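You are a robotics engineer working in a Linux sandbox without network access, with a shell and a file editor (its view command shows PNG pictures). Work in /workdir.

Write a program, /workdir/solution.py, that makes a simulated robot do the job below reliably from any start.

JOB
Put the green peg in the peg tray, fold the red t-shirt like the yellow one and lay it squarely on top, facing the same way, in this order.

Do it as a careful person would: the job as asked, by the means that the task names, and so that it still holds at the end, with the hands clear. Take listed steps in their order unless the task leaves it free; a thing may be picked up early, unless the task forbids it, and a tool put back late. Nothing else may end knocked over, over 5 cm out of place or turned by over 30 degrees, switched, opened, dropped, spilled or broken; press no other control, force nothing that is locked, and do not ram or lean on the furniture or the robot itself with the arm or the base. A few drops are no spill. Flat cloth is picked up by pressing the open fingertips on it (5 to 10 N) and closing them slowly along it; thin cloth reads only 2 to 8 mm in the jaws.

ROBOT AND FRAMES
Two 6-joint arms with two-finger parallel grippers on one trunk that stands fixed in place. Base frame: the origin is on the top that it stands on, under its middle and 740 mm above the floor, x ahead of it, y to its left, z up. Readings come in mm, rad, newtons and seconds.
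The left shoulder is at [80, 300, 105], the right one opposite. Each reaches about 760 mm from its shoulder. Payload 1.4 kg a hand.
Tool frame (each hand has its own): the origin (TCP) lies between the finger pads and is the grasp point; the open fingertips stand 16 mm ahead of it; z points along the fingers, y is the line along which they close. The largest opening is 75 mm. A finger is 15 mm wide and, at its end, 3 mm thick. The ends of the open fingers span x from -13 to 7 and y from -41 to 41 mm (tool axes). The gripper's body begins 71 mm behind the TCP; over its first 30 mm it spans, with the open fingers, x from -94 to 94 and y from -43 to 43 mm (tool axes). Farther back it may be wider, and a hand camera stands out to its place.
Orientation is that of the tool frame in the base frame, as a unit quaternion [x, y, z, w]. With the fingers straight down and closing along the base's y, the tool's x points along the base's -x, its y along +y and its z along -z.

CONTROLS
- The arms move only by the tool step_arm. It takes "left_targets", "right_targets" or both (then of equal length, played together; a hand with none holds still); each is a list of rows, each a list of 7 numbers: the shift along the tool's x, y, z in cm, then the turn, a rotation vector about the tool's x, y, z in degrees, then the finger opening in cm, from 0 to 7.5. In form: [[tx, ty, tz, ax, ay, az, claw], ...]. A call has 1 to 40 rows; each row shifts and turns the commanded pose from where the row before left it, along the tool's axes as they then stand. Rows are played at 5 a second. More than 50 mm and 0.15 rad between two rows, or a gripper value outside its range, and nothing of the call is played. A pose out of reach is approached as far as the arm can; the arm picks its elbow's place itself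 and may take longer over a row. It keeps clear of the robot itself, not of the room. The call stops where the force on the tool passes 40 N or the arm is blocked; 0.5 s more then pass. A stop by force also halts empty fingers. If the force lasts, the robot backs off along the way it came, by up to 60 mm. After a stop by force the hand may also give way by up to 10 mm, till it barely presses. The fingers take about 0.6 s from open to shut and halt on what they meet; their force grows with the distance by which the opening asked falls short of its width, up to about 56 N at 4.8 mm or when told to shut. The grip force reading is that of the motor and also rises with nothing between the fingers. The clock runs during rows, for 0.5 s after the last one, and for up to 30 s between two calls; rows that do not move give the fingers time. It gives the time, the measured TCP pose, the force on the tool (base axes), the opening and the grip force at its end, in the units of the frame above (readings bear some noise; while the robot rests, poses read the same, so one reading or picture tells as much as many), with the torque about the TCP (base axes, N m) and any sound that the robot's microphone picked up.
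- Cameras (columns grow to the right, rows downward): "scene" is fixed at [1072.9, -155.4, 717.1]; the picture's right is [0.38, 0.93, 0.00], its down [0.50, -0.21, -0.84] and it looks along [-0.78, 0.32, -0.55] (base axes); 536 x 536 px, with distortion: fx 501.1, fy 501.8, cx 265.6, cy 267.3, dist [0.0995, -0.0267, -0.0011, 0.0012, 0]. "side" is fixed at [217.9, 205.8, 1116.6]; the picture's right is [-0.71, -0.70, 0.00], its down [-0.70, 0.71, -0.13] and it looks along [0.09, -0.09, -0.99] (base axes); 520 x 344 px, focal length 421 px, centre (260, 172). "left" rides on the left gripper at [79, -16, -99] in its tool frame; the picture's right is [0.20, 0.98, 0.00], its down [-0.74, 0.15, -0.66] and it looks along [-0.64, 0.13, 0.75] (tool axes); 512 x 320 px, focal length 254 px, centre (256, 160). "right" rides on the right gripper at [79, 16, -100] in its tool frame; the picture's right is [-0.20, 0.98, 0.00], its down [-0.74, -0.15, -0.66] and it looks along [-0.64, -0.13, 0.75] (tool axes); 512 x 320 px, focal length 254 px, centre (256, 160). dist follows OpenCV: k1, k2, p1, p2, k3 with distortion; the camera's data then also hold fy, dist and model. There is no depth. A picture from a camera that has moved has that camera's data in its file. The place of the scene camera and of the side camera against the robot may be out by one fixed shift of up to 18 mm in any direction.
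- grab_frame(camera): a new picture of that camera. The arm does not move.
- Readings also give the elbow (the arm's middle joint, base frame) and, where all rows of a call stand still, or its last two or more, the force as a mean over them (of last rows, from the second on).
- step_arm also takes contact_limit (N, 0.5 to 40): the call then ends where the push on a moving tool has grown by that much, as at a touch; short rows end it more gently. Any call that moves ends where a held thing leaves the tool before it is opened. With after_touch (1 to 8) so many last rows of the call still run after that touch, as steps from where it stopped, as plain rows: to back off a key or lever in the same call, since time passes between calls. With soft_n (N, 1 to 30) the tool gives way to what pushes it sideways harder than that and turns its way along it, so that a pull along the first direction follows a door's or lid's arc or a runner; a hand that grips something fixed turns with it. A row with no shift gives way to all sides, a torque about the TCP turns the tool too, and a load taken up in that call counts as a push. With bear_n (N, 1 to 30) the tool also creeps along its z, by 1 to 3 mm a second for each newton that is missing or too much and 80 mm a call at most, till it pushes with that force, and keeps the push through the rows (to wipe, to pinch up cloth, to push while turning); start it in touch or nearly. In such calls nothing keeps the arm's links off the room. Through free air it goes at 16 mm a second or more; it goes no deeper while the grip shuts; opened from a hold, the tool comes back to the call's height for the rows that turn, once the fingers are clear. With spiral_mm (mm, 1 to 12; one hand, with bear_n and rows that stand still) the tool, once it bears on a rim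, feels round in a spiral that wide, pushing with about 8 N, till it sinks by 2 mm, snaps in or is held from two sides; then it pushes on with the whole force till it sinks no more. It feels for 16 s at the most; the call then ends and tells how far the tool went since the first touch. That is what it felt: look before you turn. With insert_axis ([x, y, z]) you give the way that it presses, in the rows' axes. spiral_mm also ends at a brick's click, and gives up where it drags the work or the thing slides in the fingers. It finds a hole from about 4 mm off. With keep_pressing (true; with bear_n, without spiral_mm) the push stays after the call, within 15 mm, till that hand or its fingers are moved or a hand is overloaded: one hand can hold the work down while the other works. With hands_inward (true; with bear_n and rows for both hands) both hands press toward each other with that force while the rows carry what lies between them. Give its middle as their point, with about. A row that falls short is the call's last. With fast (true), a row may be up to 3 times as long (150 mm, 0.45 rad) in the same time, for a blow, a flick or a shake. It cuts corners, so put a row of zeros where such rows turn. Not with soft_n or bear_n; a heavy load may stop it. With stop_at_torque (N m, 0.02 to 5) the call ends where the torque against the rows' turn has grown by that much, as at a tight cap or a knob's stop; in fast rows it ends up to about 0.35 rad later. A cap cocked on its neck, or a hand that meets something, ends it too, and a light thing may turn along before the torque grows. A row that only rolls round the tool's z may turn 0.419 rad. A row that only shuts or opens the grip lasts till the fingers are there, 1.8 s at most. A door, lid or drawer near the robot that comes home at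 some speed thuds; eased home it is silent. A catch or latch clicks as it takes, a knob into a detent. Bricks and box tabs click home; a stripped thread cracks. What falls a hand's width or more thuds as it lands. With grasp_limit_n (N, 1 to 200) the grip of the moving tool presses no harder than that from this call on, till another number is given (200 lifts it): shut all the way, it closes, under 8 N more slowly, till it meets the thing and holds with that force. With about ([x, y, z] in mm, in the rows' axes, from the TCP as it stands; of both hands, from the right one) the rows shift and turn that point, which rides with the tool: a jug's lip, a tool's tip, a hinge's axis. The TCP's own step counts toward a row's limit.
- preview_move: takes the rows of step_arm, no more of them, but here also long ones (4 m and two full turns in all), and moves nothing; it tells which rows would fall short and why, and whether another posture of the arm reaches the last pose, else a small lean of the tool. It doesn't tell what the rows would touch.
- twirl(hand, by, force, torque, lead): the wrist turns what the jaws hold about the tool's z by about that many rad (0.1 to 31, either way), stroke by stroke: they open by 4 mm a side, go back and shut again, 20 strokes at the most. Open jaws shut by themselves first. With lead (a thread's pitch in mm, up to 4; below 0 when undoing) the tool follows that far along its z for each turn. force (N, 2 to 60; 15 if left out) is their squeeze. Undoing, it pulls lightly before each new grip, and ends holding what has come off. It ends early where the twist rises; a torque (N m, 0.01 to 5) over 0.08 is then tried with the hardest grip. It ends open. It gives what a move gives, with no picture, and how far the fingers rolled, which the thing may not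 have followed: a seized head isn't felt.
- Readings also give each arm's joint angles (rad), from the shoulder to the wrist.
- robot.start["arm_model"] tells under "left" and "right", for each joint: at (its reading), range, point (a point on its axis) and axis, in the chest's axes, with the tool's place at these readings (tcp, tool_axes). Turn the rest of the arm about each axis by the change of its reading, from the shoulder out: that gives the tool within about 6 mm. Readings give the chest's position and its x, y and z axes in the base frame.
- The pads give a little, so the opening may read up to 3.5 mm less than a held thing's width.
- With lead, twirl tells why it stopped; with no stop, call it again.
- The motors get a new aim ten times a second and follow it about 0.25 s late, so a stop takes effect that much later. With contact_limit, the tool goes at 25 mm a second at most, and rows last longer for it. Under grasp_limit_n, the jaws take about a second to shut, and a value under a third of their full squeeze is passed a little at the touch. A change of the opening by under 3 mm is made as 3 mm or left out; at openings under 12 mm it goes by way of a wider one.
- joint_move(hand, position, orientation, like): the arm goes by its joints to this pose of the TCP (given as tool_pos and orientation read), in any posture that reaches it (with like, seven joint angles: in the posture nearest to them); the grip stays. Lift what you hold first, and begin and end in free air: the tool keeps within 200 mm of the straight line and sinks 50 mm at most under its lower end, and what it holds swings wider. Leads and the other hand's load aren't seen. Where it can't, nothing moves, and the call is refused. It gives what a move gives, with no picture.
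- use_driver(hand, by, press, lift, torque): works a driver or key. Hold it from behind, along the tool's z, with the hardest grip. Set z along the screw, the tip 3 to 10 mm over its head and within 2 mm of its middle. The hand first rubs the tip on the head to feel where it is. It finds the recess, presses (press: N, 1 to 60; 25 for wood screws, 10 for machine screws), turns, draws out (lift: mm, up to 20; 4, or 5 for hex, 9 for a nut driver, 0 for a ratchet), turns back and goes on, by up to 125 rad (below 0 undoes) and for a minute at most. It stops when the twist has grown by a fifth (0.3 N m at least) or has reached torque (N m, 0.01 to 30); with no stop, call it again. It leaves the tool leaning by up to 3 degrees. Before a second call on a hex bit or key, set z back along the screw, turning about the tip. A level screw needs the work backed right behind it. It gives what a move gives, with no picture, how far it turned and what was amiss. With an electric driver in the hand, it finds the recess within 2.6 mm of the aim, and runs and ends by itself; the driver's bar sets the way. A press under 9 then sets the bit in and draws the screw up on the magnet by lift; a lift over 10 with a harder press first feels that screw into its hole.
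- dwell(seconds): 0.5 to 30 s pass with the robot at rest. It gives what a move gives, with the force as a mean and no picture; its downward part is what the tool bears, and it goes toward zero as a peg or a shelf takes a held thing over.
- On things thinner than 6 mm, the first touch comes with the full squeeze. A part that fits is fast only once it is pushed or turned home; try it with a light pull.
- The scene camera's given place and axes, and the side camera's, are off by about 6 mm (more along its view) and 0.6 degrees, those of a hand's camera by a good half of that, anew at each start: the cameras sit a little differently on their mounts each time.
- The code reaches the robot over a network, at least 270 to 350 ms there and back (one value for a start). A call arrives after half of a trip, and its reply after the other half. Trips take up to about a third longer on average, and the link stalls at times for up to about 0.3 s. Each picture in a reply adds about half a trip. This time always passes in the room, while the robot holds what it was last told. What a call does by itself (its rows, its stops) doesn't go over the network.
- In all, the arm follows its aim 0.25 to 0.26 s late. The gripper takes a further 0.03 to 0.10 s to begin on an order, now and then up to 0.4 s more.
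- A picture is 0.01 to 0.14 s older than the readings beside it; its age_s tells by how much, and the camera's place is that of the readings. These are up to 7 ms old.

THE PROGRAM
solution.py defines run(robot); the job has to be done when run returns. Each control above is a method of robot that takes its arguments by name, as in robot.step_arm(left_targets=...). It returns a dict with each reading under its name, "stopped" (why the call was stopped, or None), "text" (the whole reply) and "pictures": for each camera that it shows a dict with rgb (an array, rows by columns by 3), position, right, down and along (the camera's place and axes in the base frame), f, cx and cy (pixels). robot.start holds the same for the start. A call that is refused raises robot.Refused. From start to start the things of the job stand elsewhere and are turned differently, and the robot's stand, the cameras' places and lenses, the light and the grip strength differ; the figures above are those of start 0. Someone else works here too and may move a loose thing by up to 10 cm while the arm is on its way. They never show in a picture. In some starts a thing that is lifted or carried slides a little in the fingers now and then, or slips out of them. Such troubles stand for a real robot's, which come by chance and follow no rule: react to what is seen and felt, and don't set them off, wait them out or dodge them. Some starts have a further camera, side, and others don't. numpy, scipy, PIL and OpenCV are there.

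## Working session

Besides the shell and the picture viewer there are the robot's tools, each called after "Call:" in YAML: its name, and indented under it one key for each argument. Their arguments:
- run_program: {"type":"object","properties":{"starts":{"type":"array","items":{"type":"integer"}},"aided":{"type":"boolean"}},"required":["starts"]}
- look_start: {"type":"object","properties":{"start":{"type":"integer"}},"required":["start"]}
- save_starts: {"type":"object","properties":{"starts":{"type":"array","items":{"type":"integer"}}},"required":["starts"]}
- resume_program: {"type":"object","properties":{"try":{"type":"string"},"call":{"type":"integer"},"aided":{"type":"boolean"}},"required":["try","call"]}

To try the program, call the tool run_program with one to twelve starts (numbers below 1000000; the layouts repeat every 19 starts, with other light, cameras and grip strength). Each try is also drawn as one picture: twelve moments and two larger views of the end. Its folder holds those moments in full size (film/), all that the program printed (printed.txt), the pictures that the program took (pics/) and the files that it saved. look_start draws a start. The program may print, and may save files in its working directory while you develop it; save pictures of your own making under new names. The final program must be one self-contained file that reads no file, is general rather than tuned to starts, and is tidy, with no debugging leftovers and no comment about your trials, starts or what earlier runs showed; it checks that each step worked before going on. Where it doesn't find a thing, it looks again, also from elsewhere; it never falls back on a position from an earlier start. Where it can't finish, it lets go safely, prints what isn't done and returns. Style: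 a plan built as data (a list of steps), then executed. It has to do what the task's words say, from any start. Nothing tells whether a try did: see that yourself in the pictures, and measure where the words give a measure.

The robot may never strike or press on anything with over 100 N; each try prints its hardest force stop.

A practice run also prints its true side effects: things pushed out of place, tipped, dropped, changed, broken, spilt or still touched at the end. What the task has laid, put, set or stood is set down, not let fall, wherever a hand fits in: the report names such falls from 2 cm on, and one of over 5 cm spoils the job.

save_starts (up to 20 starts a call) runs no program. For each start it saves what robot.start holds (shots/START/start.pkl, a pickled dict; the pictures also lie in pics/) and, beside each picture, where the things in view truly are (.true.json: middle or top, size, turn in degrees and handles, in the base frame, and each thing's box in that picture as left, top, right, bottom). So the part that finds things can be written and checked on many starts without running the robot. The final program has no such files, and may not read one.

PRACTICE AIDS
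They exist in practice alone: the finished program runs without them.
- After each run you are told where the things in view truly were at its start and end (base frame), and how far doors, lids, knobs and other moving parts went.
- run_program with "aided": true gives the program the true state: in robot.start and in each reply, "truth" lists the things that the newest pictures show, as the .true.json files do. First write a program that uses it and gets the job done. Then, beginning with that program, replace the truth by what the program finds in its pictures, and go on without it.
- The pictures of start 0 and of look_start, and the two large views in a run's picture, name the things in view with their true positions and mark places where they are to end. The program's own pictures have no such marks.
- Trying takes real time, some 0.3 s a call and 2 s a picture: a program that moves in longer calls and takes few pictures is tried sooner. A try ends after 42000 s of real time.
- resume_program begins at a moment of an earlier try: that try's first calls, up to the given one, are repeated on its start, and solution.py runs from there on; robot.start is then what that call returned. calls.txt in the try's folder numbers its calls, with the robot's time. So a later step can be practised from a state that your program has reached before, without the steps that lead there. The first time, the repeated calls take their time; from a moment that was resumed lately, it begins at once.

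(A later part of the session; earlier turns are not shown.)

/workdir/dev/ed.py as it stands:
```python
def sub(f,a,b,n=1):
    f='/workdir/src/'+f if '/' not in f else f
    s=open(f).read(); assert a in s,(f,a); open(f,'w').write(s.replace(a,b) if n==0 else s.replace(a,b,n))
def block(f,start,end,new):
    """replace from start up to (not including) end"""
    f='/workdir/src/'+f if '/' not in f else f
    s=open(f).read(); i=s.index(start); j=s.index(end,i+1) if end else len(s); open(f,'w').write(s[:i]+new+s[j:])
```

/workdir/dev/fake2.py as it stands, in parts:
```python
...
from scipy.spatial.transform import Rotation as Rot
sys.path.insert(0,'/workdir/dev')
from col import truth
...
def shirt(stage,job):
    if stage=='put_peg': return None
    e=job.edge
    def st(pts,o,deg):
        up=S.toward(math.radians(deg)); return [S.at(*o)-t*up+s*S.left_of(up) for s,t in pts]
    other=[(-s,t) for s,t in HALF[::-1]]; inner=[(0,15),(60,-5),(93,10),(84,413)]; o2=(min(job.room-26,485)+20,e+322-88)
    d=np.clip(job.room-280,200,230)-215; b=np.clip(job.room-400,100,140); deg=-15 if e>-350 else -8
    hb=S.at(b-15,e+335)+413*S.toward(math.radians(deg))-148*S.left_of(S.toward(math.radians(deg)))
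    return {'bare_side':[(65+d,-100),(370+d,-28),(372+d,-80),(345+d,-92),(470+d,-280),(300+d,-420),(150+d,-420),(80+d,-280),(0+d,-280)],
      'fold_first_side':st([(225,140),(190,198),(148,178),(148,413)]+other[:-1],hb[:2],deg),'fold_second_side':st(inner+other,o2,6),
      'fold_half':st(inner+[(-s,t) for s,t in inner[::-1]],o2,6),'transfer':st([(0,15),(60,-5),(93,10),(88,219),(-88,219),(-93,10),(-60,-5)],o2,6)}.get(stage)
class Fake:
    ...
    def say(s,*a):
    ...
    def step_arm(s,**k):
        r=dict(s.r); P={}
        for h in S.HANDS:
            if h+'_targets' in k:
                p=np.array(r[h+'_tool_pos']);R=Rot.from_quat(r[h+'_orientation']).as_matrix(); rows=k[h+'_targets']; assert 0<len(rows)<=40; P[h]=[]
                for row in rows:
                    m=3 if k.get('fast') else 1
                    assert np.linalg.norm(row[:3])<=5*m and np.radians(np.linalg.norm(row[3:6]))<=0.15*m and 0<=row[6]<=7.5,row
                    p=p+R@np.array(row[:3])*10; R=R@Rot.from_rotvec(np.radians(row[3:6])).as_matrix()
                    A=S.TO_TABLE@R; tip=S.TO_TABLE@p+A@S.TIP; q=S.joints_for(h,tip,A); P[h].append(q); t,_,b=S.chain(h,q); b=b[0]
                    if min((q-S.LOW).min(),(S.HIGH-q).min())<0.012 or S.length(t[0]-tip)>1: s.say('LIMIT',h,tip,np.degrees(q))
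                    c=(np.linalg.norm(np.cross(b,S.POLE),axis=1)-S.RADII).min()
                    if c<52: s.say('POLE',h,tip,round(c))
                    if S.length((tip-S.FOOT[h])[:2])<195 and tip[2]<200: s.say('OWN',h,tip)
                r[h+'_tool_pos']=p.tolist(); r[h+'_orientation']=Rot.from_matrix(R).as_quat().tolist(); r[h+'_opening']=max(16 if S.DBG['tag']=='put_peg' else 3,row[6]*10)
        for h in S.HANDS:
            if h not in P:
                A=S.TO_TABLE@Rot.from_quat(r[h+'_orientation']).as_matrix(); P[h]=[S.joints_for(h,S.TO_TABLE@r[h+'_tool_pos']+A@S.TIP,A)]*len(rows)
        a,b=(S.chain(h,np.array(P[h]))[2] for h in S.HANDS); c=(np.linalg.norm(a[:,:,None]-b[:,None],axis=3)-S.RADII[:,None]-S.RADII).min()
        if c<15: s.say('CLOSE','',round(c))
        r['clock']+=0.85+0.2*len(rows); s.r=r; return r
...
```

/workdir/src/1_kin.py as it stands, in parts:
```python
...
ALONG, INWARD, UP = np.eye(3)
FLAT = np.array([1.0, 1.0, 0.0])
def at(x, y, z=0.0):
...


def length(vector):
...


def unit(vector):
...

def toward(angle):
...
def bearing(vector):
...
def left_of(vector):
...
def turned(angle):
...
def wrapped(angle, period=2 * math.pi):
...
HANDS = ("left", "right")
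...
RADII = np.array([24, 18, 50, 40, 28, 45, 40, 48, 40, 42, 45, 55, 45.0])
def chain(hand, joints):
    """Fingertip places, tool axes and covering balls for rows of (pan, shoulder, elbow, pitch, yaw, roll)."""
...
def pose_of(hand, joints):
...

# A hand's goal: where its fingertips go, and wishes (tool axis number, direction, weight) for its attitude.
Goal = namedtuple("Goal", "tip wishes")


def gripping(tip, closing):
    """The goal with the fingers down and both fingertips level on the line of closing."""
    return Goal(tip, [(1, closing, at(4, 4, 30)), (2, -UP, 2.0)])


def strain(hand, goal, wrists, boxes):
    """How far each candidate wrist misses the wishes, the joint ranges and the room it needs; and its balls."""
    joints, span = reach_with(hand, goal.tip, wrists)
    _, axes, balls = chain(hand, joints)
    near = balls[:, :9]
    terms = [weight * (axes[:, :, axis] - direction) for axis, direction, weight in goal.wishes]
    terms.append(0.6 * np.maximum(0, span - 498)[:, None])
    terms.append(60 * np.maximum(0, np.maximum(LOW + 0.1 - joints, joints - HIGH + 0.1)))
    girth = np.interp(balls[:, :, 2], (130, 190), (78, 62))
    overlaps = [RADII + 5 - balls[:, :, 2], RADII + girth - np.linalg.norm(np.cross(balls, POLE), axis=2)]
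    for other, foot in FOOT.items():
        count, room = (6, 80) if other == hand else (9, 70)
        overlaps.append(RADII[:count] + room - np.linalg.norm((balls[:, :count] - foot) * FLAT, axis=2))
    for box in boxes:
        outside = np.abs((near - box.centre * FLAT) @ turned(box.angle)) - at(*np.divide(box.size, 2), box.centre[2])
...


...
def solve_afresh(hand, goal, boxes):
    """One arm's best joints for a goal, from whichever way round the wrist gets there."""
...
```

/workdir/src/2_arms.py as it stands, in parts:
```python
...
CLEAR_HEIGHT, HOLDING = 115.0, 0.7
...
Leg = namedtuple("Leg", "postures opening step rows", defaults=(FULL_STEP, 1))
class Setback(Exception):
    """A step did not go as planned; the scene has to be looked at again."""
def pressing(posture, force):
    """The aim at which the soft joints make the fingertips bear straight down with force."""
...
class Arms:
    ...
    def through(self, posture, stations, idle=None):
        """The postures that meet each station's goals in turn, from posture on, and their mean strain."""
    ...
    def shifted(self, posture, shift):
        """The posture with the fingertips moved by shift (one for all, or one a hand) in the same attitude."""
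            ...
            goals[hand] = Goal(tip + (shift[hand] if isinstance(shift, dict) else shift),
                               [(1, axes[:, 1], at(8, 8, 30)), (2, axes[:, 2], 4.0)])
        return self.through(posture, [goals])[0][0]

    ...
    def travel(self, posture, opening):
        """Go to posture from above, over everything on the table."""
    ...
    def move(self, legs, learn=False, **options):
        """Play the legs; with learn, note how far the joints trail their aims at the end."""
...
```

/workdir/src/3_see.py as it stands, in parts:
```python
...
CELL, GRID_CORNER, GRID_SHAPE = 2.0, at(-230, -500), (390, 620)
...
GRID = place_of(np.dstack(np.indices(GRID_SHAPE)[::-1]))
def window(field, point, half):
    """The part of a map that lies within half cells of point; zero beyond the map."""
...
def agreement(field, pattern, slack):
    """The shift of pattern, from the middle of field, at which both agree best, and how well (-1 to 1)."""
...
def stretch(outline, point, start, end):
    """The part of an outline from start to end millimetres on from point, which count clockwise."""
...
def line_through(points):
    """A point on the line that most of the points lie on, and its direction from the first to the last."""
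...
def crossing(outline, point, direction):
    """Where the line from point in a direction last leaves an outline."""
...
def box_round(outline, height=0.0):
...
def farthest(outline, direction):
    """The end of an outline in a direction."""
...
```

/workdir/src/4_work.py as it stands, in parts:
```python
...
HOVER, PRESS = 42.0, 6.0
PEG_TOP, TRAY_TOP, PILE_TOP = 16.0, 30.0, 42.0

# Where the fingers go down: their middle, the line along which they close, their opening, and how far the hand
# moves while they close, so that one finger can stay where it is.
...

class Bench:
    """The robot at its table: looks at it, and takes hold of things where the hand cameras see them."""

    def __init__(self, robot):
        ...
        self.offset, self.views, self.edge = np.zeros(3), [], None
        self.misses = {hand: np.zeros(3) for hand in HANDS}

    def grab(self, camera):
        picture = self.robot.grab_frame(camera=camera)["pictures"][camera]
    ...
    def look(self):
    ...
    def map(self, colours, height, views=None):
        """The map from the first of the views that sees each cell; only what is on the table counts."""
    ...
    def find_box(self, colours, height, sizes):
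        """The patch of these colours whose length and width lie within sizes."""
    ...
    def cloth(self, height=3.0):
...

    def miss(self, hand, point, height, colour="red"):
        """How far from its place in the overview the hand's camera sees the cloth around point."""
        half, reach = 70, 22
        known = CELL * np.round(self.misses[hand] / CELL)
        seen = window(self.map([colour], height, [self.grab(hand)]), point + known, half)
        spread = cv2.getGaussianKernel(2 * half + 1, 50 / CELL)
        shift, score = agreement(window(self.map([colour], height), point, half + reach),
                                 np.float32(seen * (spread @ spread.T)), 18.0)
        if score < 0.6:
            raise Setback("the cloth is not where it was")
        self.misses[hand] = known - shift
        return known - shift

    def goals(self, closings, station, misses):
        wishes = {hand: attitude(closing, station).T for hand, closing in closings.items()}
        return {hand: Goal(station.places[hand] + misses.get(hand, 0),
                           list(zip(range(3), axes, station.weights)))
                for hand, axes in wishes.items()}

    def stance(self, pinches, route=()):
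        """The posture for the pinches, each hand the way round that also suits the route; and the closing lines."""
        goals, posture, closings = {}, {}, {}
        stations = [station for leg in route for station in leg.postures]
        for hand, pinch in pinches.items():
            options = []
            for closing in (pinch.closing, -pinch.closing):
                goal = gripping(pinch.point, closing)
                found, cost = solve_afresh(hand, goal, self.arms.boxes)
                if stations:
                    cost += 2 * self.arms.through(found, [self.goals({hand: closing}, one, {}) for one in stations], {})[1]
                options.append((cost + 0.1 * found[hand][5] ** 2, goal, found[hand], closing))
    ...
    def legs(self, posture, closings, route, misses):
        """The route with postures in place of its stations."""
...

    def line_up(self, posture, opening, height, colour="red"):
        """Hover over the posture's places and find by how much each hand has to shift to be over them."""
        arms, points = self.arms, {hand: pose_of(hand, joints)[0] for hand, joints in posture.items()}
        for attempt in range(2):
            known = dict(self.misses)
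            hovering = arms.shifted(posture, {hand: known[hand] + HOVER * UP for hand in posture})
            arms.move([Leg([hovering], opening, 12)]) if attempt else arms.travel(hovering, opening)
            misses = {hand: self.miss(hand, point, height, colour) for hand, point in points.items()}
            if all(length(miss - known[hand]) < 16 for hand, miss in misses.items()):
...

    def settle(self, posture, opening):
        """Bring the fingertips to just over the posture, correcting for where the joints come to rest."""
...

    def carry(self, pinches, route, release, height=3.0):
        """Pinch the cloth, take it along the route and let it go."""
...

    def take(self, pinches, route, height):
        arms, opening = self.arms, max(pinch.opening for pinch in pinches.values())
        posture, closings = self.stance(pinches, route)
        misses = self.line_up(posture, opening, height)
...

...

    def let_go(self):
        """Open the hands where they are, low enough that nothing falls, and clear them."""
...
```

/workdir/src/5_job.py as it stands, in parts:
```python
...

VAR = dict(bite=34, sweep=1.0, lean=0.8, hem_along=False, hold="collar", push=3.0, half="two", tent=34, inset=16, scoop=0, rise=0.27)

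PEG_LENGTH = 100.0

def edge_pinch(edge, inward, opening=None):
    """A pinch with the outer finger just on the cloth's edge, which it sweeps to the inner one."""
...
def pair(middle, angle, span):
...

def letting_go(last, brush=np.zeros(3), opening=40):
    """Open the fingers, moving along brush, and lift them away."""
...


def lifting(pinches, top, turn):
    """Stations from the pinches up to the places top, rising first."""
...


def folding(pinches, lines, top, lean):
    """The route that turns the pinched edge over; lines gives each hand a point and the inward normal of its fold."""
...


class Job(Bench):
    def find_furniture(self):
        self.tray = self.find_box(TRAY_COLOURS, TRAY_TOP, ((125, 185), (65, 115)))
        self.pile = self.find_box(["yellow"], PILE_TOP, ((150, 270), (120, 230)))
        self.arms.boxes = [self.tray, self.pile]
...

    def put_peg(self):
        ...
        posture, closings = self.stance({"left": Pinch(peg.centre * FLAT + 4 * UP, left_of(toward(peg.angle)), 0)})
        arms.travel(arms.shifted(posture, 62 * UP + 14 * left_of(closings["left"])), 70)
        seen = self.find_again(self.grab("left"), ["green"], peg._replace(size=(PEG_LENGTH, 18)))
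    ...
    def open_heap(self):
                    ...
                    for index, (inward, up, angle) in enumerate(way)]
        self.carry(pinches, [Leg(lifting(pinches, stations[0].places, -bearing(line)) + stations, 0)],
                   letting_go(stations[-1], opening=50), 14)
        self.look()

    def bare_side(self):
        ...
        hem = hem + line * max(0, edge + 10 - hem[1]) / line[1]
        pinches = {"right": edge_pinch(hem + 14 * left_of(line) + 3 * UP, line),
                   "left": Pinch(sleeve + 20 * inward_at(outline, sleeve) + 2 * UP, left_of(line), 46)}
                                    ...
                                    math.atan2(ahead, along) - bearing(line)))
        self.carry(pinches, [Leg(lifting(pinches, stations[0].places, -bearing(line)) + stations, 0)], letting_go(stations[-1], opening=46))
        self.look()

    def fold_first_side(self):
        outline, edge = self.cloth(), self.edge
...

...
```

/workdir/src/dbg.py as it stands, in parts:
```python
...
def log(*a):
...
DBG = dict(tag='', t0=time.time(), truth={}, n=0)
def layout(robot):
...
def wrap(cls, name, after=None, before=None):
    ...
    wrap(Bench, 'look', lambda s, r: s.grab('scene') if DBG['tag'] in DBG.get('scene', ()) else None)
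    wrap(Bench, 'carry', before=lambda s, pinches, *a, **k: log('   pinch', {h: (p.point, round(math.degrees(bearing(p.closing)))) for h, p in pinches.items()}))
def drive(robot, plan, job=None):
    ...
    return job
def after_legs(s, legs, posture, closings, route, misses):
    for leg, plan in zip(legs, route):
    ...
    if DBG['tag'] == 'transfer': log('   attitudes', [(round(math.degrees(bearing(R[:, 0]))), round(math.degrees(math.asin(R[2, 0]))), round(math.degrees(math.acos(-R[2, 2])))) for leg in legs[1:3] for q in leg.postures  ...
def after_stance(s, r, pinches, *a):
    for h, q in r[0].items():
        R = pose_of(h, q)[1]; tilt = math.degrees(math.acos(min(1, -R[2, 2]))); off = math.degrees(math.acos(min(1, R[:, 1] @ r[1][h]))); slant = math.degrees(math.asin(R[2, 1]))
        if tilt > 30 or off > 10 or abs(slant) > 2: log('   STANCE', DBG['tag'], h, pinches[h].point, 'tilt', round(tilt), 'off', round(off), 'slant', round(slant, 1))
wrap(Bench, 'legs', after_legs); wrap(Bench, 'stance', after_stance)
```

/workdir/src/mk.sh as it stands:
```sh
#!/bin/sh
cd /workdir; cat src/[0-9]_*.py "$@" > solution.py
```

```bash
cd /workdir; cp -r src dev/src_011; cat > /tmp/e1.py <<'E'
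import sys; sys.path.insert(0,'/workdir/dev')
from ed import *
sub('1_kin.py','''# A hand's goal: where its fingertips go, and wishes (tool axis number, direction, weight) for its attitude.
Goal = namedtuple("Goal", "tip wishes")


def gripping(tip, closing):
    """The goal with the fingers down and both fingertips level on the line of closing."""
    return Goal(tip, [(1, closing, at(4, 4, 30)), (2, -UP, 2.0)])
''','''# A hand's goal: where its fingertips go, and wishes (line in the tool, its direction, weight) for its attitude.
Goal = namedtuple("Goal", "tip wishes")
CLOSING, FINGERS = np.eye(3)[1:]


def gripping(tip, closing, pointing=-UP):
    """The goal with the fingers pointing that way and both fingertips level on the line of closing."""
    return Goal(tip, [(CLOSING, closing, at(4, 4, 30)), (FINGERS, unit(pointing), 2.0)])
''')
sub('1_kin.py','terms = [weight * (axes[:, :, axis] - direction) for axis, direction, weight in goal.wishes]','terms = [weight * (axes @ line - direction) for line, direction, weight in goal.wishes]')
sub('2_arms.py','[(1, axes[:, 1], at(8, 8, 30)), (2, axes[:, 2], 4.0)]','[(CLOSING, axes[:, 1], at(8, 8, 30)), (FINGERS, axes[:, 2], 4.0)]')
block('4_work.py','# Where the fingers go down','class Bench','''# Where the fingers go down: their middle, the line along which they close, their opening, how far the hand moves
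# while they close, so that one finger can stay where it is, and the way they point.
Pinch = namedtuple("Pinch", "point closing opening sweep pointing", defaults=(np.zeros(3), -UP))

# A place for each hand, with the turn since the pinch and the way the fingers point.  With a hinge, the hand may
# only swing about that line of the cloth.
Station = namedtuple("Station", "places turn pointing hinge", defaults=(0.0, -UP, None))


def attitude(closing, pointing):
    tilt = np.cross(-UP, unit(pointing))
    upright = np.column_stack([left_of(closing), closing, -UP])
    return Rotation.from_rotvec(unit(tilt) * math.asin(min(1.0, length(tilt)))).as_matrix() @ upright


def goal_at(station, hand, pinch, miss):
    turn = turned(station.turn)
    wishes = list(zip(np.eye(3), attitude(turn @ pinch.closing, station.pointing).T, (1, 1, 1.5)))
    if station.hinge is not None:
        wishes.append((station.hinge @ attitude(pinch.closing, pinch.pointing), turn @ station.hinge, 12))
    return Goal(station.places[hand] + miss, wishes)


''')
block('4_work.py','    def miss(','    def line_up','''    def miss(self, hand, point, height, colour="red"):
        """How far from its place in the overview the hand's camera sees the cloth around point."""
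        half, reach, view = 70, 22, self.grab(hand)
        known = CELL * np.round(self.misses[hand] / CELL)
        seen = window(self.map([colour], height, [view]), point + known, half)
        spread = cv2.getGaussianKernel(2 * half + 1, 50 / CELL)
        shift, score = agreement(window(self.map([colour], height), point, half + reach),
                                 np.float32(seen * (spread @ spread.T)), 18.0)
        if score < 0.6:
            raise Setback("the cloth is not where it was")
        ray = point - view.position
        doubt = 1 / (1 + (1.3 * ray[2] / length(ray * FLAT)) ** 4)
        return known - shift + doubt * (shift @ unit(ray * FLAT)) * unit(ray * FLAT)

    def stance(self, pinches, route=()):
        """The posture for the pinches, and the pinches with each hand the way round that also suits the route."""
        goals, posture, chosen = {}, {}, {}
        stations = [station for leg in route for station in leg.postures]
        for hand, pinch in pinches.items():
            options = []
            for option in (pinch, pinch._replace(closing=-pinch.closing)):
                goal = gripping(option.point, option.closing, option.pointing)
                found, cost = solve_afresh(hand, goal, self.arms.boxes)
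                if stations:
                    cost += 2 * self.arms.through(found, [{hand: goal_at(one, hand, option, 0)} for one in stations], {})[1]
                options.append((cost + 0.1 * found[hand][5] ** 2, goal, found[hand], option))
            _, goals[hand], posture[hand], chosen[hand] = min(options, key=lambda option: option[0])
        return self.arms.through(posture, [goals] * 2)[0][-1], chosen

''')
block('4_work.py','    def line_up','    def settle','''    def line_up(self, posture, opening, height, colour="red"):
        """Hover over the posture's places and find by how much each hand has to shift to be over them."""
        arms, points = self.arms, {hand: pose_of(hand, joints)[0] for hand, joints in posture.items()}
        arms.travel(arms.shifted(posture, {hand: self.misses[hand] + HOVER * UP for hand in posture}), opening)
        self.misses.update({hand: self.miss(hand, point, height, colour) for hand, point in points.items()})
        return arms.shifted(posture, self.misses)

''')
block('4_work.py','    def carry','    def let_go','''    def take(self, pinches, route, height=3.0):
        """Pinch the cloth so that it can be led along the route."""
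        arms, opening = self.arms, max(pinch.opening for pinch in pinches.values())
        posture, self.pinches = self.stance(pinches, route)
        posture = self.line_up(posture, opening, height)
        closed = arms.shifted(posture, {hand: pinch.sweep for hand, pinch in pinches.items()})
        self.settle(posture, opening)
        arms.move([Leg([arms.shifted(posture, 8 * UP)], opening, 14), Leg([posture], opening, 9),
                   Leg([pressing(posture, PRESS)], opening, 16), Leg([pressing(closed, PRESS + 0.5)], 0, rows=4)])
        if min(map(arms.opening, pinches)) < HOLDING:
            raise Setback("the fingers closed on nothing")
        self.posture = closed
        self.pending = [Leg([arms.shifted(closed, 10 * UP)], 0)]

    def lead(self, route):
        """Take the hands along the route's stations."""
        legs, self.pending = self.pending, []
        for leg in route:
            stations = [{hand: goal_at(station, hand, pinch, self.misses[hand]) for hand, pinch in self.pinches.items()}
                        for station in leg.postures]
            legs.append(leg._replace(postures=self.arms.through(self.posture, stations)[0]))
            self.posture = legs[-1].postures[-1]
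        self.arms.move(legs)
        if route[-1].opening == 0 and min(map(self.arms.opening, self.pinches)) < HOLDING:
            raise Setback("the cloth slipped from the fingers")

    def release(self, last, brush=np.zeros(3), opening=40):
        """Open the fingers at the last station, moving along brush, and lift them away."""
        def moved(shift):
            return [last._replace(places={hand: place + shift for hand, place in last.places.items()})]
        self.lead([Leg(moved(0.4 * brush + UP), opening, rows=2), Leg(moved(brush + 14 * UP), opening, 25),
                   Leg(moved(1.3 * brush + 80 * UP), opening)])

    def carry(self, pinches, route, brush=np.zeros(3), opening=40, height=3.0):
        self.take(pinches, route, height)
        self.lead(route)
        self.release(route[-1].postures[-1], brush, opening)

''')
sub('4_work.py','''        self.misses = {hand: np.zeros(3) for hand in HANDS}
''','''        self.misses = {hand: np.zeros(3) for hand in HANDS}
        self.pinches, self.posture, self.pending = {}, {}, []
''')
sub('4_work.py','PEG_TOP, TRAY_TOP, PILE_TOP = 16.0, 30.0, 42.0','PEG_TOP, TRAY_TOP, PILE_TOP, PILE_RIM = 16.0, 30.0, 42.0, 33.0')

block('5_job.py','VAR = dict','PEG_LENGTH','VAR = dict(bite=34, sweep=1.0, rise=0.27, tent=36, apex=0, lean=0.6, half=40, hold="scoop", over=10, side=0.55)\n\n')
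block('5_job.py','def letting_go','def lifting','')
block('5_job.py','def folding','class Job','')
sub('5_job.py','self.pile = self.find_box(["yellow"], PILE_TOP, ((150, 270), (120, 230)))','pile = self.find_box(["yellow"], PILE_RIM, ((150, 270), (120, 230)))\n        self.pile = pile._replace(centre=pile.centre * FLAT + PILE_TOP * UP)')
sub('5_job.py','posture, closings = self.stance','posture, pinches = self.stance',0)
sub('5_job.py','closings["left"]','pinches["left"].closing',0)
sub('5_job.py','''Leg(lifting(pinches, stations[0].places, -bearing(line)) + stations, 0)],
                   letting_go(stations[-1], opening=50), 14)''','''Leg(lifting(pinches, stations[0].places, -bearing(line)) + stations, 0)], opening=50, height=14)''')
sub('5_job.py','+ stations, 0)], letting_go(stations[-1], opening=46))','+ stations, 0)], opening=46)')
sub('5_job.py','pinches = {"right": edge_pinch(hem + 14 * left_of(line) + 3 * UP, line),','pinches = {"right": edge_pinch(hem + 20 * left_of(line) + 3 * UP, line, 46),')
block('5_job.py','    def fold_first_side',None,'''    def fold_sides(self):
        outline, edge = self.cloth(), self.edge
        corner = farthest(outline, at(-1, -0.8))
        seam, up = line_through(stretch(outline, corner, -40, -190))
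        hem = crossing(outline, seam + 62 * left_of(up), -up)
        neck = farthest(outline[(outline - seam) @ left_of(up) < 150], up + 0.15 * left_of(up))
        shoulder = stretch(outline, neck, 38, 43).mean(0)
        line = unit(shoulder - hem)
        pinches = {"right": Pinch(hem + 18 * line + 3 * UP, left_of(line), VAR["tent"]),
                   "left": Pinch(shoulder - 20 * line + 3 * UP, left_of(line), VAR["tent"])}
        span, angle = np.clip(length(pinches["left"].point - pinches["right"].point), 350, 370), 0.08
        last = at(min(self.room - 70, 455), edge + 334) - toward(angle) * span / 2
        way = [(edge - 75, 310, 0), (edge - 75, 190, 0), (edge - 25, 75, 0.03), (edge + 70, 38, 0.06), (edge + 170, 38, angle),
               (edge + 250, 72, angle), (last[1], 142, angle)]
        stations = [Station(pair(at(last[0] + 0.04 * (last[1] - inward), inward, up), turn, span), turn - bearing(line))
                    for inward, up, turn in way]
        route = [Leg(lifting(pinches, stations[0].places, -bearing(line)) + stations, 0)]
        self.take(pinches, route)
        self.lead(route)

        self.views = [self.grab("side")]
        outline, held = self.cloth(), stations[-1].places
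        seam, up = line_through(stretch(outline, crossing(outline, held["right"] * FLAT + 110 * ALONG, -INWARD), 80, -80))
        across = left_of(toward(angle))
        ends = {hand: held[hand] * FLAT - across * ((held[hand] - seam) @ left_of(up) + beyond)
                for hand, beyond in (("right", 108), ("left", 118))}
        log("   seam", seam, round(math.degrees(bearing(up))), ends, "edge", edge)
        way = [[(232, 162, 0), (165, 148, 0.4), (105, 95, 1), (72, 45, 1), (28, 34, 1), (0, 16, 1)],
               [(235, 135, 0), (175, 95, 0.4), (120, 55, 1), (72, 40, 1), (28, 34, 1), (0, 16, 1)]][VAR["apex"]]
        stations = [Station({hand: end + short * across + up * UP for hand, end in ends.items()},
                            angle - bearing(line), -UP + lean * VAR["lean"] * across) for short, up, lean in way]
        self.lead([Leg(stations, 0, 36)])
        self.release(stations[-1], -26 * across, 30)
        self.look()

    def fold_in_half(self):
        outline = self.cloth()
        up = toward(box_round(outline).angle)
        across = left_of(up)
        middle = outline.mean(0) + up * ((outline @ up).max() - 224 - outline.mean(0) @ up)
        pinches = {hand: Pinch(crossing(outline, middle, side * across) - 15 * side * across + 6 * UP, up, VAR["half"])
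                   for hand, side in (("left", 1), ("right", -1))}
        way = [(8, 50, 0.2), (45, 115, 0.3), (100, 180, 0.5), (135, 212, 0.6), (90, 192, 1), (35, 155, 1), (-25, 100, 1),
               (-72, 45, 1), (-100, 22, 1)]
        stations = [Station({hand: pinch.point * FLAT + ahead * up + height * UP + side * 2 * across
                             for (hand, pinch), side in zip(pinches.items(), (1, -1))}, 0.0, -UP + lean * VAR["lean"] * up)
                    for ahead, height, lean in way]
        self.carry(pinches, [Leg(stations[:4], 0, 40), Leg(stations[4:], 0, 32)], -26 * up, 30, 8)
        self.up = up
        self.look()

    def lay_on_pile(self):
        self.find_furniture()
        outline, pile = self.cloth(12), self.pile
        collar = toward(pile.angle) * np.sign(math.sin(pile.angle))
        corner = pile.centre + collar * (pile.size[0] / 2 - 25) + left_of(collar) * pile.size[1] / 2
        here = dict(self.misses)
        self.line_up(self.stance({"left": Pinch(corner + 10 * UP, collar, 0)})[0], 0, PILE_RIM, "yellow")
        there, self.misses = self.misses["left"], here

        box = box_round(outline)
        up = toward(bearing(self.up) + wrapped(box.angle - bearing(self.up), math.pi / 2))
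        side = left_of(up)
        bulk = GRID[self.map(["red"], 12) > 0]
        middle = bulk[np.linalg.norm(bulk - box.centre, axis=1) < 170].mean(0)
        fold = crossing(outline, middle, -up)
        size = (outline @ up).max() - fold @ up
        slant = unit(up + 0.85 * side)
        pinch = {"scoop": Pinch(fold + 13 * up, up, 50, 18 * up, -UP - VAR["side"] * side),
                 "tent": Pinch(fold + 20 * up, up, 34, 0 * up, -UP - VAR["side"] * side),
                 "slant": Pinch(fold + 17 * up, left_of(slant), 30, 0 * up, -UP - 0.65 * slant)}[VAR["hold"]]
        pinch = pinch._replace(point=pinch.point + 10 * UP)
        inset = {"scoop": 14, "tent": 12, "slant": 15}[VAR["hold"]]
        turn, over = wrapped(bearing(collar) - bearing(up)), VAR["over"]
        start = (pinch.point + pinch.sweep) * FLAT
        end = pile.centre - collar * (size / 2 - inset)
        log("   packet", size, box, "fold", fold, "pile", pile, "there", there)

        def station(place, part, swing=0.0):
            return Station({"left": place}, part * turn, turned(part * turn) @ (pinch.pointing - swing * up), side)

        lift = [station(start + back * up + height * UP, 0) for back, height in ((5, 55), (40, 110), (100, 170), (150, 215), (180, 262))]
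        top = end + (227 + over / 2) * collar + 240 * UP
        lift += [station((1 - part) * lift[-1].places["left"] + part * top + 12 * UP, part) for part in (0.3, 0.65)] + [station(top, 1)]
        way = [(227 + over / 2, 222 - over), (176 + 0.6 * over, 195 - 0.6 * over), (121 + over / 2, 160 - 0.3 * over),
               (59 + 0.4 * over, 102), (16 + 0.3 * over, 54), (2 + 0.1 * over, 30), (0, 20)]
        laying = [station(end + back * collar + height * UP, 1) for back, height in way]
        route = [Leg(lift, 0, 36), Leg(laying[:1], 0, 20, 3), Leg(laying[1:], 0, 26)]
        self.take({"left": pinch}, route, 14)
        self.lead([Leg(lift[:5], 0, 36)])
        self.misses["left"] = there
        self.lead([Leg(lift[5:], 0, 36)] + route[1:2])
        self.grab("scene")
        self.lead(route[2:])
        self.grab("scene")
        self.release(laying[-1], -36 * collar, 28)
        self.look()


PLAN = [Job.put_peg, Job.open_heap, Job.bare_side, Job.fold_sides, Job.fold_in_half, Job.lay_on_pile]
''')
# dbg
sub('dbg.py',"wrap(Bench, 'carry', before=","wrap(Bench, 'take', before=")
block('dbg.py','def after_legs','def after_stance','''def after_through(s, r, posture, stations, idle=None):
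    if idle is not None: return
    for q, st in zip(r[0], stations):
        for h in q:
            e = length(pose_of(h, q[h])[0] - st[h].tip)
            if e > 2: log('   SHORT', DBG['tag'], h, st[h].tip, round(e))
    ws = [(q['left'], st['left'].wishes[3]) for q, st in zip(r[0], stations) if 'left' in st and len(st['left'].wishes) > 3]
    if ws: log('   hinge off/tilt', [(round(math.degrees(math.acos(min(1, pose_of('left', q)[1] @ w[0] @ w[1])))), round(math.degrees(math.acos(-pose_of('left', q)[1][2, 2])))) for q, w in ws])
''')
sub('dbg.py',"R[:, 1] @ r[1][h]))","R[:, 1] @ r[1][h].closing))")
sub('dbg.py',"wrap(Bench, 'legs', after_legs)","wrap(Arms, 'through', after_through)")
sub('/workdir/dev/fake2.py',"""'fold_first_side':st([(225,140),(190,198),(148,178),(148,413)]+other[:-1],hb[:2],deg),'fold_second_side':st(inner+other,o2,6),
      'fold_half':st(inner+[(-s,t) for s,t in inner[::-1]],o2,6),'transfer':st([(0,15),(60,-5),(93,10),(88,219),(-88,219),(-93,10),(-60,-5)],o2,6)}.get(stage)""",
"""'fold_sides':st([(225,140),(190,198),(148,178),(148,413)]+other[:-1],hb[:2],deg) if job.arms.opening('left')>10 else st(inner+other,(o2[0]-5,e+322),4.6),
      'fold_in_half':st(inner+[(-s,t) for s,t in inner[::-1]],(o2[0],e+150),4.6),'lay_on_pile':st([(0,15),(60,-5),(93,10),(88,219),(-88,219),(-93,10),(-60,-5)],(o2[0]-100,e+142),4.6)}.get(stage)""")
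sub('/workdir/dev/fake2.py',"o2=(min(job.room-26,485)+20,e+322-88)","o2=(min(job.room-70,455)+35,0)")
E
python3 /tmp/e1.py; cat dev/r11.py; cat > dev/r12.py <<'E'
ORDER=[0,1,2,4,5,7,8,9,12,13,15,16]
def run(robot):
    n=layout(robot); k=ORDER.index(n) if n in ORDER else n
    VAR.update(hold=('scoop','tent','slant')[k%3], apex=k%2, over=(10,35)[k//2%2], rise=(0.27,0.2)[k//6], half=(40,30)[k//4%2])
    DBG['scene']=('fold_sides','fold_in_half','lay_on_pile')
    log('VARIANT',n,VAR); drive(robot,PLAN)
E
src/mk.sh src/dbg.py dev/r12.py; python3 dev/fake2.py 0 8 15 5 2>&1 | cut -c1-220
```

```text
ORDER = [0, 1, 2, 4, 5, 9, 10, 12, 13, 14, 16, 18]
def run(robot):
    L = layout(robot); k = ORDER.index(L) if L in ORDER else L % 12
    VAR.update(hold=('collar', 'fold', 'side')[k % 3], half=('two', 'two_t', 'one', 'one_t')[k % 4], scoop=k // 6, hem_along=k // 2 % 2, tent=(34, 44)[k // 3 % 2], inset=(16, 30)[k % 2], bite=(34, 28)[k // 4 % 2])
    DBG['scene'] = ('fold_first_side', 'fold_second_side', 'fold_half', 'transfer')
    log('VARIANT', L, VAR); drive(robot, PLAN)
start 0 cpu 3.7 clock 164.7
   STANCE bare_side right [ 453.7 -262.     3. ] tilt 39 off 2 slant -0.1
WARN bare_side OWN left [334.8  -6.  119.7]
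   seam [ 227.2 -229.2    0. ] 4 {'right': array([ 112.8, -346.1,    0. ]), 'left': array([ 477.5, -328.6,    0. ])} edge -382.0
WARN fold_in_half CLOSE  10
   packet 225.36200666948366 Box(centre=array([ 282.4, -249.3,    0. ]), angle=0.08520231301782322, size=(225.68333435058594, 187.42164611816406)) fold [ 170.2 -258.6    0. ] pile Box(centre=array([ 6
   hinge off/tilt [(0, 29), (0, 29), (0, 29), (0, 29), (2, 33)]
   hinge off/tilt [(5, 41), (2, 38), (1, 39)]
   hinge off/tilt [(0, 34)]
   hinge off/tilt [(1, 35), (0, 36), (0, 36), (0, 38), (0, 38), (0, 38)]
   hinge off/tilt [(0, 40)]
   hinge off/tilt [(0, 44)]
   hinge off/tilt [(1, 51)]
start 8 cpu 3.3 clock 163.8
   STANCE bare_side right [ 453.8 -261.9    3. ] tilt 39 off 2 slant -0.1
WARN bare_side LIMIT left [420.6 -65.3 161.4] [-58.6  11.6  79.6  87.3   1.6  20.1]
WARN bare_side OWN left [344.5  -0.7  13.6]
   seam [ 218.2 -179.8    0. ] 4 {'right': array([ 115.5, -295.8,    0. ]), 'left': array([ 477.5, -278.7,    0. ])} edge -332.0
   packet 225.36200666948363 Box(centre=array([ 282.4, -199.3,    0. ]), angle=0.08520231301782322, size=(225.68333435058594, 187.42164611816406)) fold [ 170.2 -208.6    0. ] pile Box(centre=array([ 7
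   hinge off/tilt [(0, 29), (0, 29), (0, 29), (0, 29), (0, 29)]
   hinge off/tilt [(2, 34), (14, 43), (16, 62)]
   hinge off/tilt [(11, 52)]
   hinge off/tilt [(1, 56), (1, 54), (1, 54), (1, 54), (1, 55), (1, 55)]
   hinge off/tilt [(1, 58)]
   hinge off/tilt [(1, 63)]
   hinge off/tilt [(1, 72)]
start 15 cpu 3.5 clock 159.6
   STANCE bare_side right [ 421.7 -262.1    3. ] tilt 32 off 1 slant -0.1
   seam [ 118.2 -233.     0. ] 4 {'right': array([  55. , -346.1,    0. ]), 'left': array([ 419.7, -328.8,    0. ])} edge -382.0
WARN fold_in_half CLOSE  15
   packet 225.3620066694836 Box(centre=array([ 224.4, -249.3,    0. ]), angle=0.08520231301782322, size=(225.68333435058594, 187.42164611816406)) fold [ 112.2 -258.6    0. ] pile Box(centre=array([ 57
   hinge off/tilt [(0, 29), (0, 29), (0, 29), (0, 29), (2, 31)]
   hinge off/tilt [(1, 33), (3, 33), (0, 33)]
   hinge off/tilt [(0, 29)]
   hinge off/tilt [(0, 29), (0, 30), (0, 31), (0, 32), (0, 33), (0, 33)]
   hinge off/tilt [(0, 35)]
   hinge off/tilt [(0, 38)]
   hinge off/tilt [(0, 45)]
start 5 cpu 3.5 clock 162.6
   STANCE bare_side right [ 435.8 -261.8    3. ] tilt 35 off 1 slant -0.1
WARN bare_side OWN left [305.5 -17.2  96.8]
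   seam [ 105.2 -185.9    0. ] 4 {'right': array([  84.4, -295.7,    0. ]), 'left': array([ 446.4, -278.8,    0. ])} edge -332.0
   packet 223.53916880665696 Box(centre=array([ 251.6, -198.9,    0. ]), angle=0.0810734978665757, size=(223.5853271484375, 187.27769470214844)) fold [ 140.2 -207.9    0. ] pile Box(centre=array([ 602
   hinge off/tilt [(0, 29), (0, 29), (0, 29), (0, 29), (0, 29)]
   hinge off/tilt [(2, 32), (2, 33), (1, 33)]
   hinge off/tilt [(0, 30)]
   hinge off/tilt [(0, 30), (4, 29), (0, 30), (0, 31), (0, 31), (0, 31)]
   hinge off/tilt [(0, 32)]
   hinge off/tilt [(0, 35)]
   hinge off/tilt [(1, 41)]
```

```bash
cd /workdir; python3 - <<'E'
import sys; sys.path.insert(0,'dev')
from ed import *
sub('/workdir/dev/fake2.py',"""c=(np.linalg.norm(a[:,:,None]-b[:,None],axis=3)-S.RADII[:,None]-S.RADII).min()
        if c<15: s.say('CLOSE','',round(c))""","""G=np.linalg.norm(a[:,:,None]-b[:,None],axis=3)-S.RADII[:,None]-S.RADII; c=G.min(); i=np.unravel_index(G.argmin(),G.shape)
        if c<24: s.say('CLOSE',S.DBG['n'],round(c),'row,ballL,ballR',[int(x) for x in i],'of',len(rows),[S.chain(h,P[h][i[0]])[0][0] for h in S.HANDS])""")
E
python3 dev/fake2.py 0 1 2 4 5 7 8 9 12 13 15 16 2>&1 | grep -vE "hinge|packet|seam|STANCE bare|OWN" | cut -c1-220; python3 dev/fake2.py -v 0 | sed -n '/== fold_in_half/,/== lay/p' | cut -c1-150
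```

```text
start 0 cpu 3.7 clock 164.7
WARN fold_in_half CLOSE 54 10 row,ballL,ballR [1, 3, 3] of 21 [array([ 206.2, -193.1,  132. ]), array([ 121.7, -363.6,  124.2])]
start 1 cpu 3.5 clock 163.5
   STANCE put_peg left [   8. -282.    4.] tilt 6 off 14 slant 0.9
start 2 cpu 3.9 clock 171.8
WARN fold_in_half CLOSE 52 24 row,ballL,ballR [3, 3, 3] of 26 [array([ 275.4, -176.1,   35. ]), array([ 277.3, -323.9,   43.6])]
WARN fold_in_half CLOSE 54 7 row,ballL,ballR [1, 3, 3] of 21 [array([ 203.5, -198.1,  134.5]), array([ 123.2, -360.3,  123.2])]
   STANCE lay_on_pile left [ 187.2 -257.1   10. ] tilt 33 off 0 slant 0.0
start 4 cpu 4.0 clock 163.0
start 5 cpu 3.8 clock 162.6
WARN fold_in_half CLOSE 54 21 row,ballL,ballR [4, 3, 0] of 22 [array([ 260.1, -122. ,   85.5]), array([ 272.4, -275.2,   89.9])]
start 7 cpu 3.9 clock 170.8
WARN fold_in_half CLOSE 54 9 row,ballL,ballR [1, 3, 3] of 21 [array([ 205.9, -194.3,  132.5]), array([ 121.7, -362.2,  123.8])]
   STANCE lay_on_pile left [ 187.2 -257.1   10. ] tilt 33 off 0 slant 0.0
start 8 cpu 3.4 clock 163.8
WARN bare_side LIMIT left [420.6 -65.3 161.4] [-58.6  11.6  79.6  87.3   1.6  20.1]
start 9 cpu 3.8 clock 165.5
WARN fold_in_half CLOSE 53 7 row,ballL,ballR [1, 3, 3] of 21 [array([ 205.4, -196.7,  134.2]), array([ 122.6, -360.2,  123.2])]
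start 12 cpu 4.8 clock 163.5
WARN fold_in_half CLOSE 54 9 row,ballL,ballR [1, 3, 3] of 21 [array([ 204.5, -195.3,  132.5]), array([ 121.6, -362.6,  123.8])]
   STANCE lay_on_pile left [ 187.2 -257.1   10. ] tilt 33 off 0 slant 0.0
start 13 cpu 4.0 clock 159.5
start 15 cpu 3.9 clock 159.6
WARN fold_in_half CLOSE 54 15 row,ballL,ballR [1, 3, 3] of 22 [array([ 150.7, -204.7,  134.8]), array([  71.9, -359.4,  125. ])]
start 16 cpu 4.0 clock 167.8
WARN fold_in_half CLOSE 53 21 row,ballL,ballR [3, 3, 0] of 23 [array([ 246.4, -174.2,   34.6]), array([ 260.5, -321.6,   41.4])]
   STANCE lay_on_pile left [ 165.2 -257.1   10. ] tilt 33 off 0 slant 0.0
== fold_in_half 0 call 47
   pinch {'left': (array([ 265.4, -176.7,    6. ]), 5), 'right': (array([ 277.7, -323.3,    6. ]), 5)}
[118.8s real 3] fold_in_half rows 28
     left at [ 265.1 -171.7   46.6] err [-0.3  5.  -1.4] jerr [ 0.2  0.  -0.3  1.6 -0.3 -0.5] tilt 34 open 40.0 F [-0.6 -0.1  0.1]
     right at [ 281.  -324.7   51. ] err [ 3.3 -1.5  3. ] jerr [-0.5  0.  -0.7 -0.   0.8 -0.5] tilt 16 open 40.0 F [-0.2  0.3  0. ]
   miss left [ 265.4 -176.7    6. ] -> [0. 0. 0.]
   miss right [ 277.7 -323.3    6. ] -> [0. 0. 0.]
[120.1s real 3] fold_in_half rows 2
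     left at [ 265.8 -177.3   36.7] err [ 0.4 -0.6  0.7] jerr [ 0.   0.  -0.1 -0.   0.   0.5] tilt 32 open 40.0 F [-0.6 -0.1  0.1]
     right at [ 276.9 -323.5   35.1] err [-0.9 -0.2 -0.9] jerr [-0.2  0.   0.2 -0.   0.3 -0.2] tilt 18 open 40.0 F [-0.2  0.3  0. ]
[122.9s real 3] fold_in_half rows 10
     left at [ 264.2 -148.8  -13.6] err [-0.2  2.9 -0.6] jerr [ 0.2  0.   0.   0.6 -0.3 -0.2] tilt 21 open 3 F [-0.6 -0.1  0.1]
     right at [ 270.4 -328.2  -15.4] err [-1.4 -2.1 -1.1] jerr [-0.2  0.   0.2 -0.  -0.3 -0.2] tilt 23 open 3 F [-0.2  0.3  0. ]
[129.0s real 4] fold_in_half rows 26
     left at [ 166.6 -181.9   23.5] err [1.1 1.2 1.5] jerr [-0.1  0.  -0.1  0.6  0.3 -0.2] tilt 44 open 3 F [-0.6 -0.1  0.1]
     right at [ 178.1 -335.8   27. ] err [-0.2 -2.2  5. ] jerr [-0.2 -1.1  0.2 -0.  -0.3 -0.2] tilt 30 open 3 F [-0.2  0.3  0. ]
[130.8s real 4] fold_in_half rows 5
     left at [ 133.6 -184.6  110.2] err [1.7 1.3 8.2] jerr [-0.1 -1.1  0.   0.6  0.3  0.5] tilt 49 open 30.0 F [-0.6 -0.1  0.1]
     right at [ 138.7 -335.7  106.9] err [-5.9  0.8  4.9] jerr [ 0.1 -1.1 -0.3  1.6 -0.3  0.5] tilt 22 open 30.0 F [-0.2  0.3  0. ]
WARN fold_in_half CLOSE 54 10 row,ballL,ballR [1, 3, 3] of 21 [array([ 206.2, -193.1,  132. ]), array([ 121.7, -363.6,  124.2])]
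[135.9s real 4] fold_in_half rows 21
     left at [475.2 305.2 237.6] err [-2.2 -1.2  4.6] jerr [ 0.2 -1.1  0.  -0.  -0.3  0.5] tilt 46 open 30.0 F [-0.6 -0.1  0.1]
     right at [-137.9 -529.2  248.2] err [-2.5  7.9  2.6] jerr [-0.2 -1.1 -0.3  1.6 -0.3  0.5] tilt 45 open 30.0 F [-0.2  0.3  0. ]
   truth [[301, -132, 1], [256, -182, 1], [228, -214, 5], [349, -66, 1]] neck [190, -187, 1] open 0.24 top 73.0
== lay_on_pile 0 call 57
```

```bash
cd /workdir; python3 - <<'E'
import sys; sys.path.insert(0,'dev')
from ed import *
block('4_work.py','        def moved(shift):','    def carry','''        middle = sum(last.places.values()) / len(last.places)

        def moved(shift, apart=0):
            return [last._replace(places={hand: place + shift + unit(place - middle) * max(0, apart - length(place - middle))
                                          for hand, place in last.places.items()})]

        self.lead([Leg(moved(0.4 * brush + UP), opening, rows=2), Leg(moved(brush + 14 * UP), opening, 25),
                   Leg(moved(1.2 * brush + 45 * UP) + moved(1.3 * brush + 100 * UP, 120), opening)])

''')
E
src/mk.sh src/dbg.py dev/r12.py; python3 dev/fake2.py 0 1 2 4 5 7 8 9 12 13 15 16 2>&1 | grep -vE "hinge|packet|seam|STANCE|OWN" | cut -c1-220; sed -n '/== put_peg/,/== open_heap/p' runs/011_start2/log.txt | cut -c1-200 | grep -v "^\["; python3 dev/show.py 011 left put_peg raw 2 4 5 9 sc=0.9 cols=4
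```

```text
start 0 cpu 4.0 clock 166.4
start 1 cpu 4.5 clock 163.9
start 2 cpu 3.8 clock 172.8
WARN fold_in_half CLOSE 52 24 row,ballL,ballR [3, 3, 3] of 26 [array([ 275.4, -176.1,   35. ]), array([ 277.3, -323.9,   43.6])]
start 4 cpu 4.3 clock 163.4
WARN fold_sides LIMIT right [ 132.9 -336.5  119.9] [-26.9  23.6  77.6  87.4  27.3 -32.7]
start 5 cpu 4.8 clock 162.8
WARN fold_in_half CLOSE 54 21 row,ballL,ballR [4, 3, 0] of 22 [array([ 260.1, -122. ,   85.5]), array([ 272.4, -275.2,   89.9])]
start 7 cpu 3.8 clock 171.2
start 8 cpu 4.0 clock 164.2
WARN bare_side LIMIT left [420.6 -65.3 161.4] [-58.6  11.6  79.6  87.3   1.6  20.1]
WARN fold_sides LIMIT right [ 132.6 -335.9  119.6] [-26.6  23.6  77.6  87.4  26.8 -31.9]
start 9 cpu 3.8 clock 166.7
start 12 cpu 4.1 clock 163.3
start 13 cpu 4.0 clock 160.9
start 15 cpu 3.4 clock 159.8
start 16 cpu 3.4 clock 168.2
WARN fold_in_half CLOSE 53 21 row,ballL,ballR [3, 3, 0] of 23 [array([ 246.4, -174.2,   34.6]), array([ 260.5, -321.6,   41.4])]
== put_peg 0 call 0
     left at [476.1 311.2 239.4] err [-1.3  4.8  6.5] jerr [-0.1 -0.9  0.  -1.   1.6  0.5] tilt 47 open 75.0 F [0.6 0.8 3.6]
     right at [-139.3 -539.6  252.3] err [-3.9 -2.5  6.7] jerr [ 0.2 -0.6 -0.2 -0.9 -1.6 -0.4] tilt 47 open 75.0 F [2.1 0.  4.8]
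   truth [[372, -150, 1], [305, -158, 1], [263, -164, 5], [453, -133, 1]] neck [252, -118, 1] open 0.24 top 73.0 
   box ('brown', 'blue', 'green') Box(centre=array([624.,  42.,  30.]), angle=np.float64(0.32175013999305935), size=(176.37124633789062, 94.15023803710938))
   box ['yellow'] Box(centre=array([ 738., -210.,   42.]), angle=np.float64(-1.4654137025575373), size=(224.10360717773438, 181.465087890625))
   box ['green'] Box(centre=array([  84., -300.,   12.]), angle=np.float64(-0.7853976973442576), size=(98.99494934082031, 21.213226318359375))
     left at [  72.4 -298.3   72.2] err [-1.7 -8.2  6.2] jerr [ 0.3 -1.   0.6 -2.1 -0.3 -0.8] tilt 24 open 72.0 F [-3.   8.9 -3.2]
   again ['green'] (array([-22., -16.,   0.]), 2)
     left at [  57.5 -326.9   44.7] err [ -4.5 -10.9  10.7] jerr [-0.1 -0.5 -0.9 -1.8  0.6 -0.1] tilt 29 open 47.8 F [-0.9  3.4  0. ]
     left at [  60.1 -309.5   22.7] err [-1.9  6.5 -1.3] jerr [-0.2 -0.3  0.6  0.6 -0.9  0.9] tilt 24 open 47.8 F [-1.   0.   1.5]
     left at [  54.  -324.9   11. ] err [-8.  -8.9  7. ] jerr [-0.1  0.1 -1.5 -1.  -0.8 -0.7] tilt 24 open 15.4 F [-2.5  6.6  0.6]
     left at [589.7 -36.6 103.2] err [-7.5  2.2 -1.8] jerr [-0.2 -0.1  0.7  1.  -0.1  0.5] tilt 3 open 15.4 F [-1.  -0.4  1.3]
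   again ('brown', 'blue') (array([ 4., -4.,  0.]), -2)
     left at [616.4  10.8  67.4] err [ 0.8 -0.4 -2.6] jerr [-0.   0.4  0.  -0.3 -0.  -0.1] tilt 0 open 15.4 F [0.4 0.  2.7]
     left at [613.4  11.6  44.8] err [-2.2  0.4 -3.2] jerr [ 0.1  0.2  0.5 -0.2 -0.4  0.8] tilt 1 open 15.4 F [ 6.8  2.9 -0.4]
     left at [618.   14.2  54.5] err [ 2.4  2.9 -5.5] jerr [ 0.1  0.5  0.3 -0.6  1.1 -0.9] tilt 1 open 27.1 F [-0.6 -0.3 -1.3]
     left at [472.4 303.  237.9] err [-5.1 -3.3  4.9] jerr [ 0.  -1.6  0.   0.6  0.  -0.7] tilt 46 open 27.1 F [ 0.5 -0.8  2.7]
     right at [-131.8 -534.6  240.8] err [ 3.6  2.5 -4.8] jerr [0.2 0.2 0.4 0.5 0.8 0.6] tilt 44 open 75.0 F [-2.1  0.2 -3.9]
   truth [[372, -150, 1], [305, -158, 1], [263, -164, 5], [453, -133, 1]] neck [252, -118, 1] open 0.24 top 73.0 
   box ('brown', 'blue', 'green') Box(centre=array([602.,  24.,  30.]), angle=np.float64(0.29149649685170465), size=(174.09884643554688, 99.19841003417969))
   box ['yellow'] Box(centre=array([ 714., -226.,   42.]), angle=np.float64(-1.5177735801173673), size=(224.31399536132812, 181.465087890625))
== open_heap 0 call 14
```

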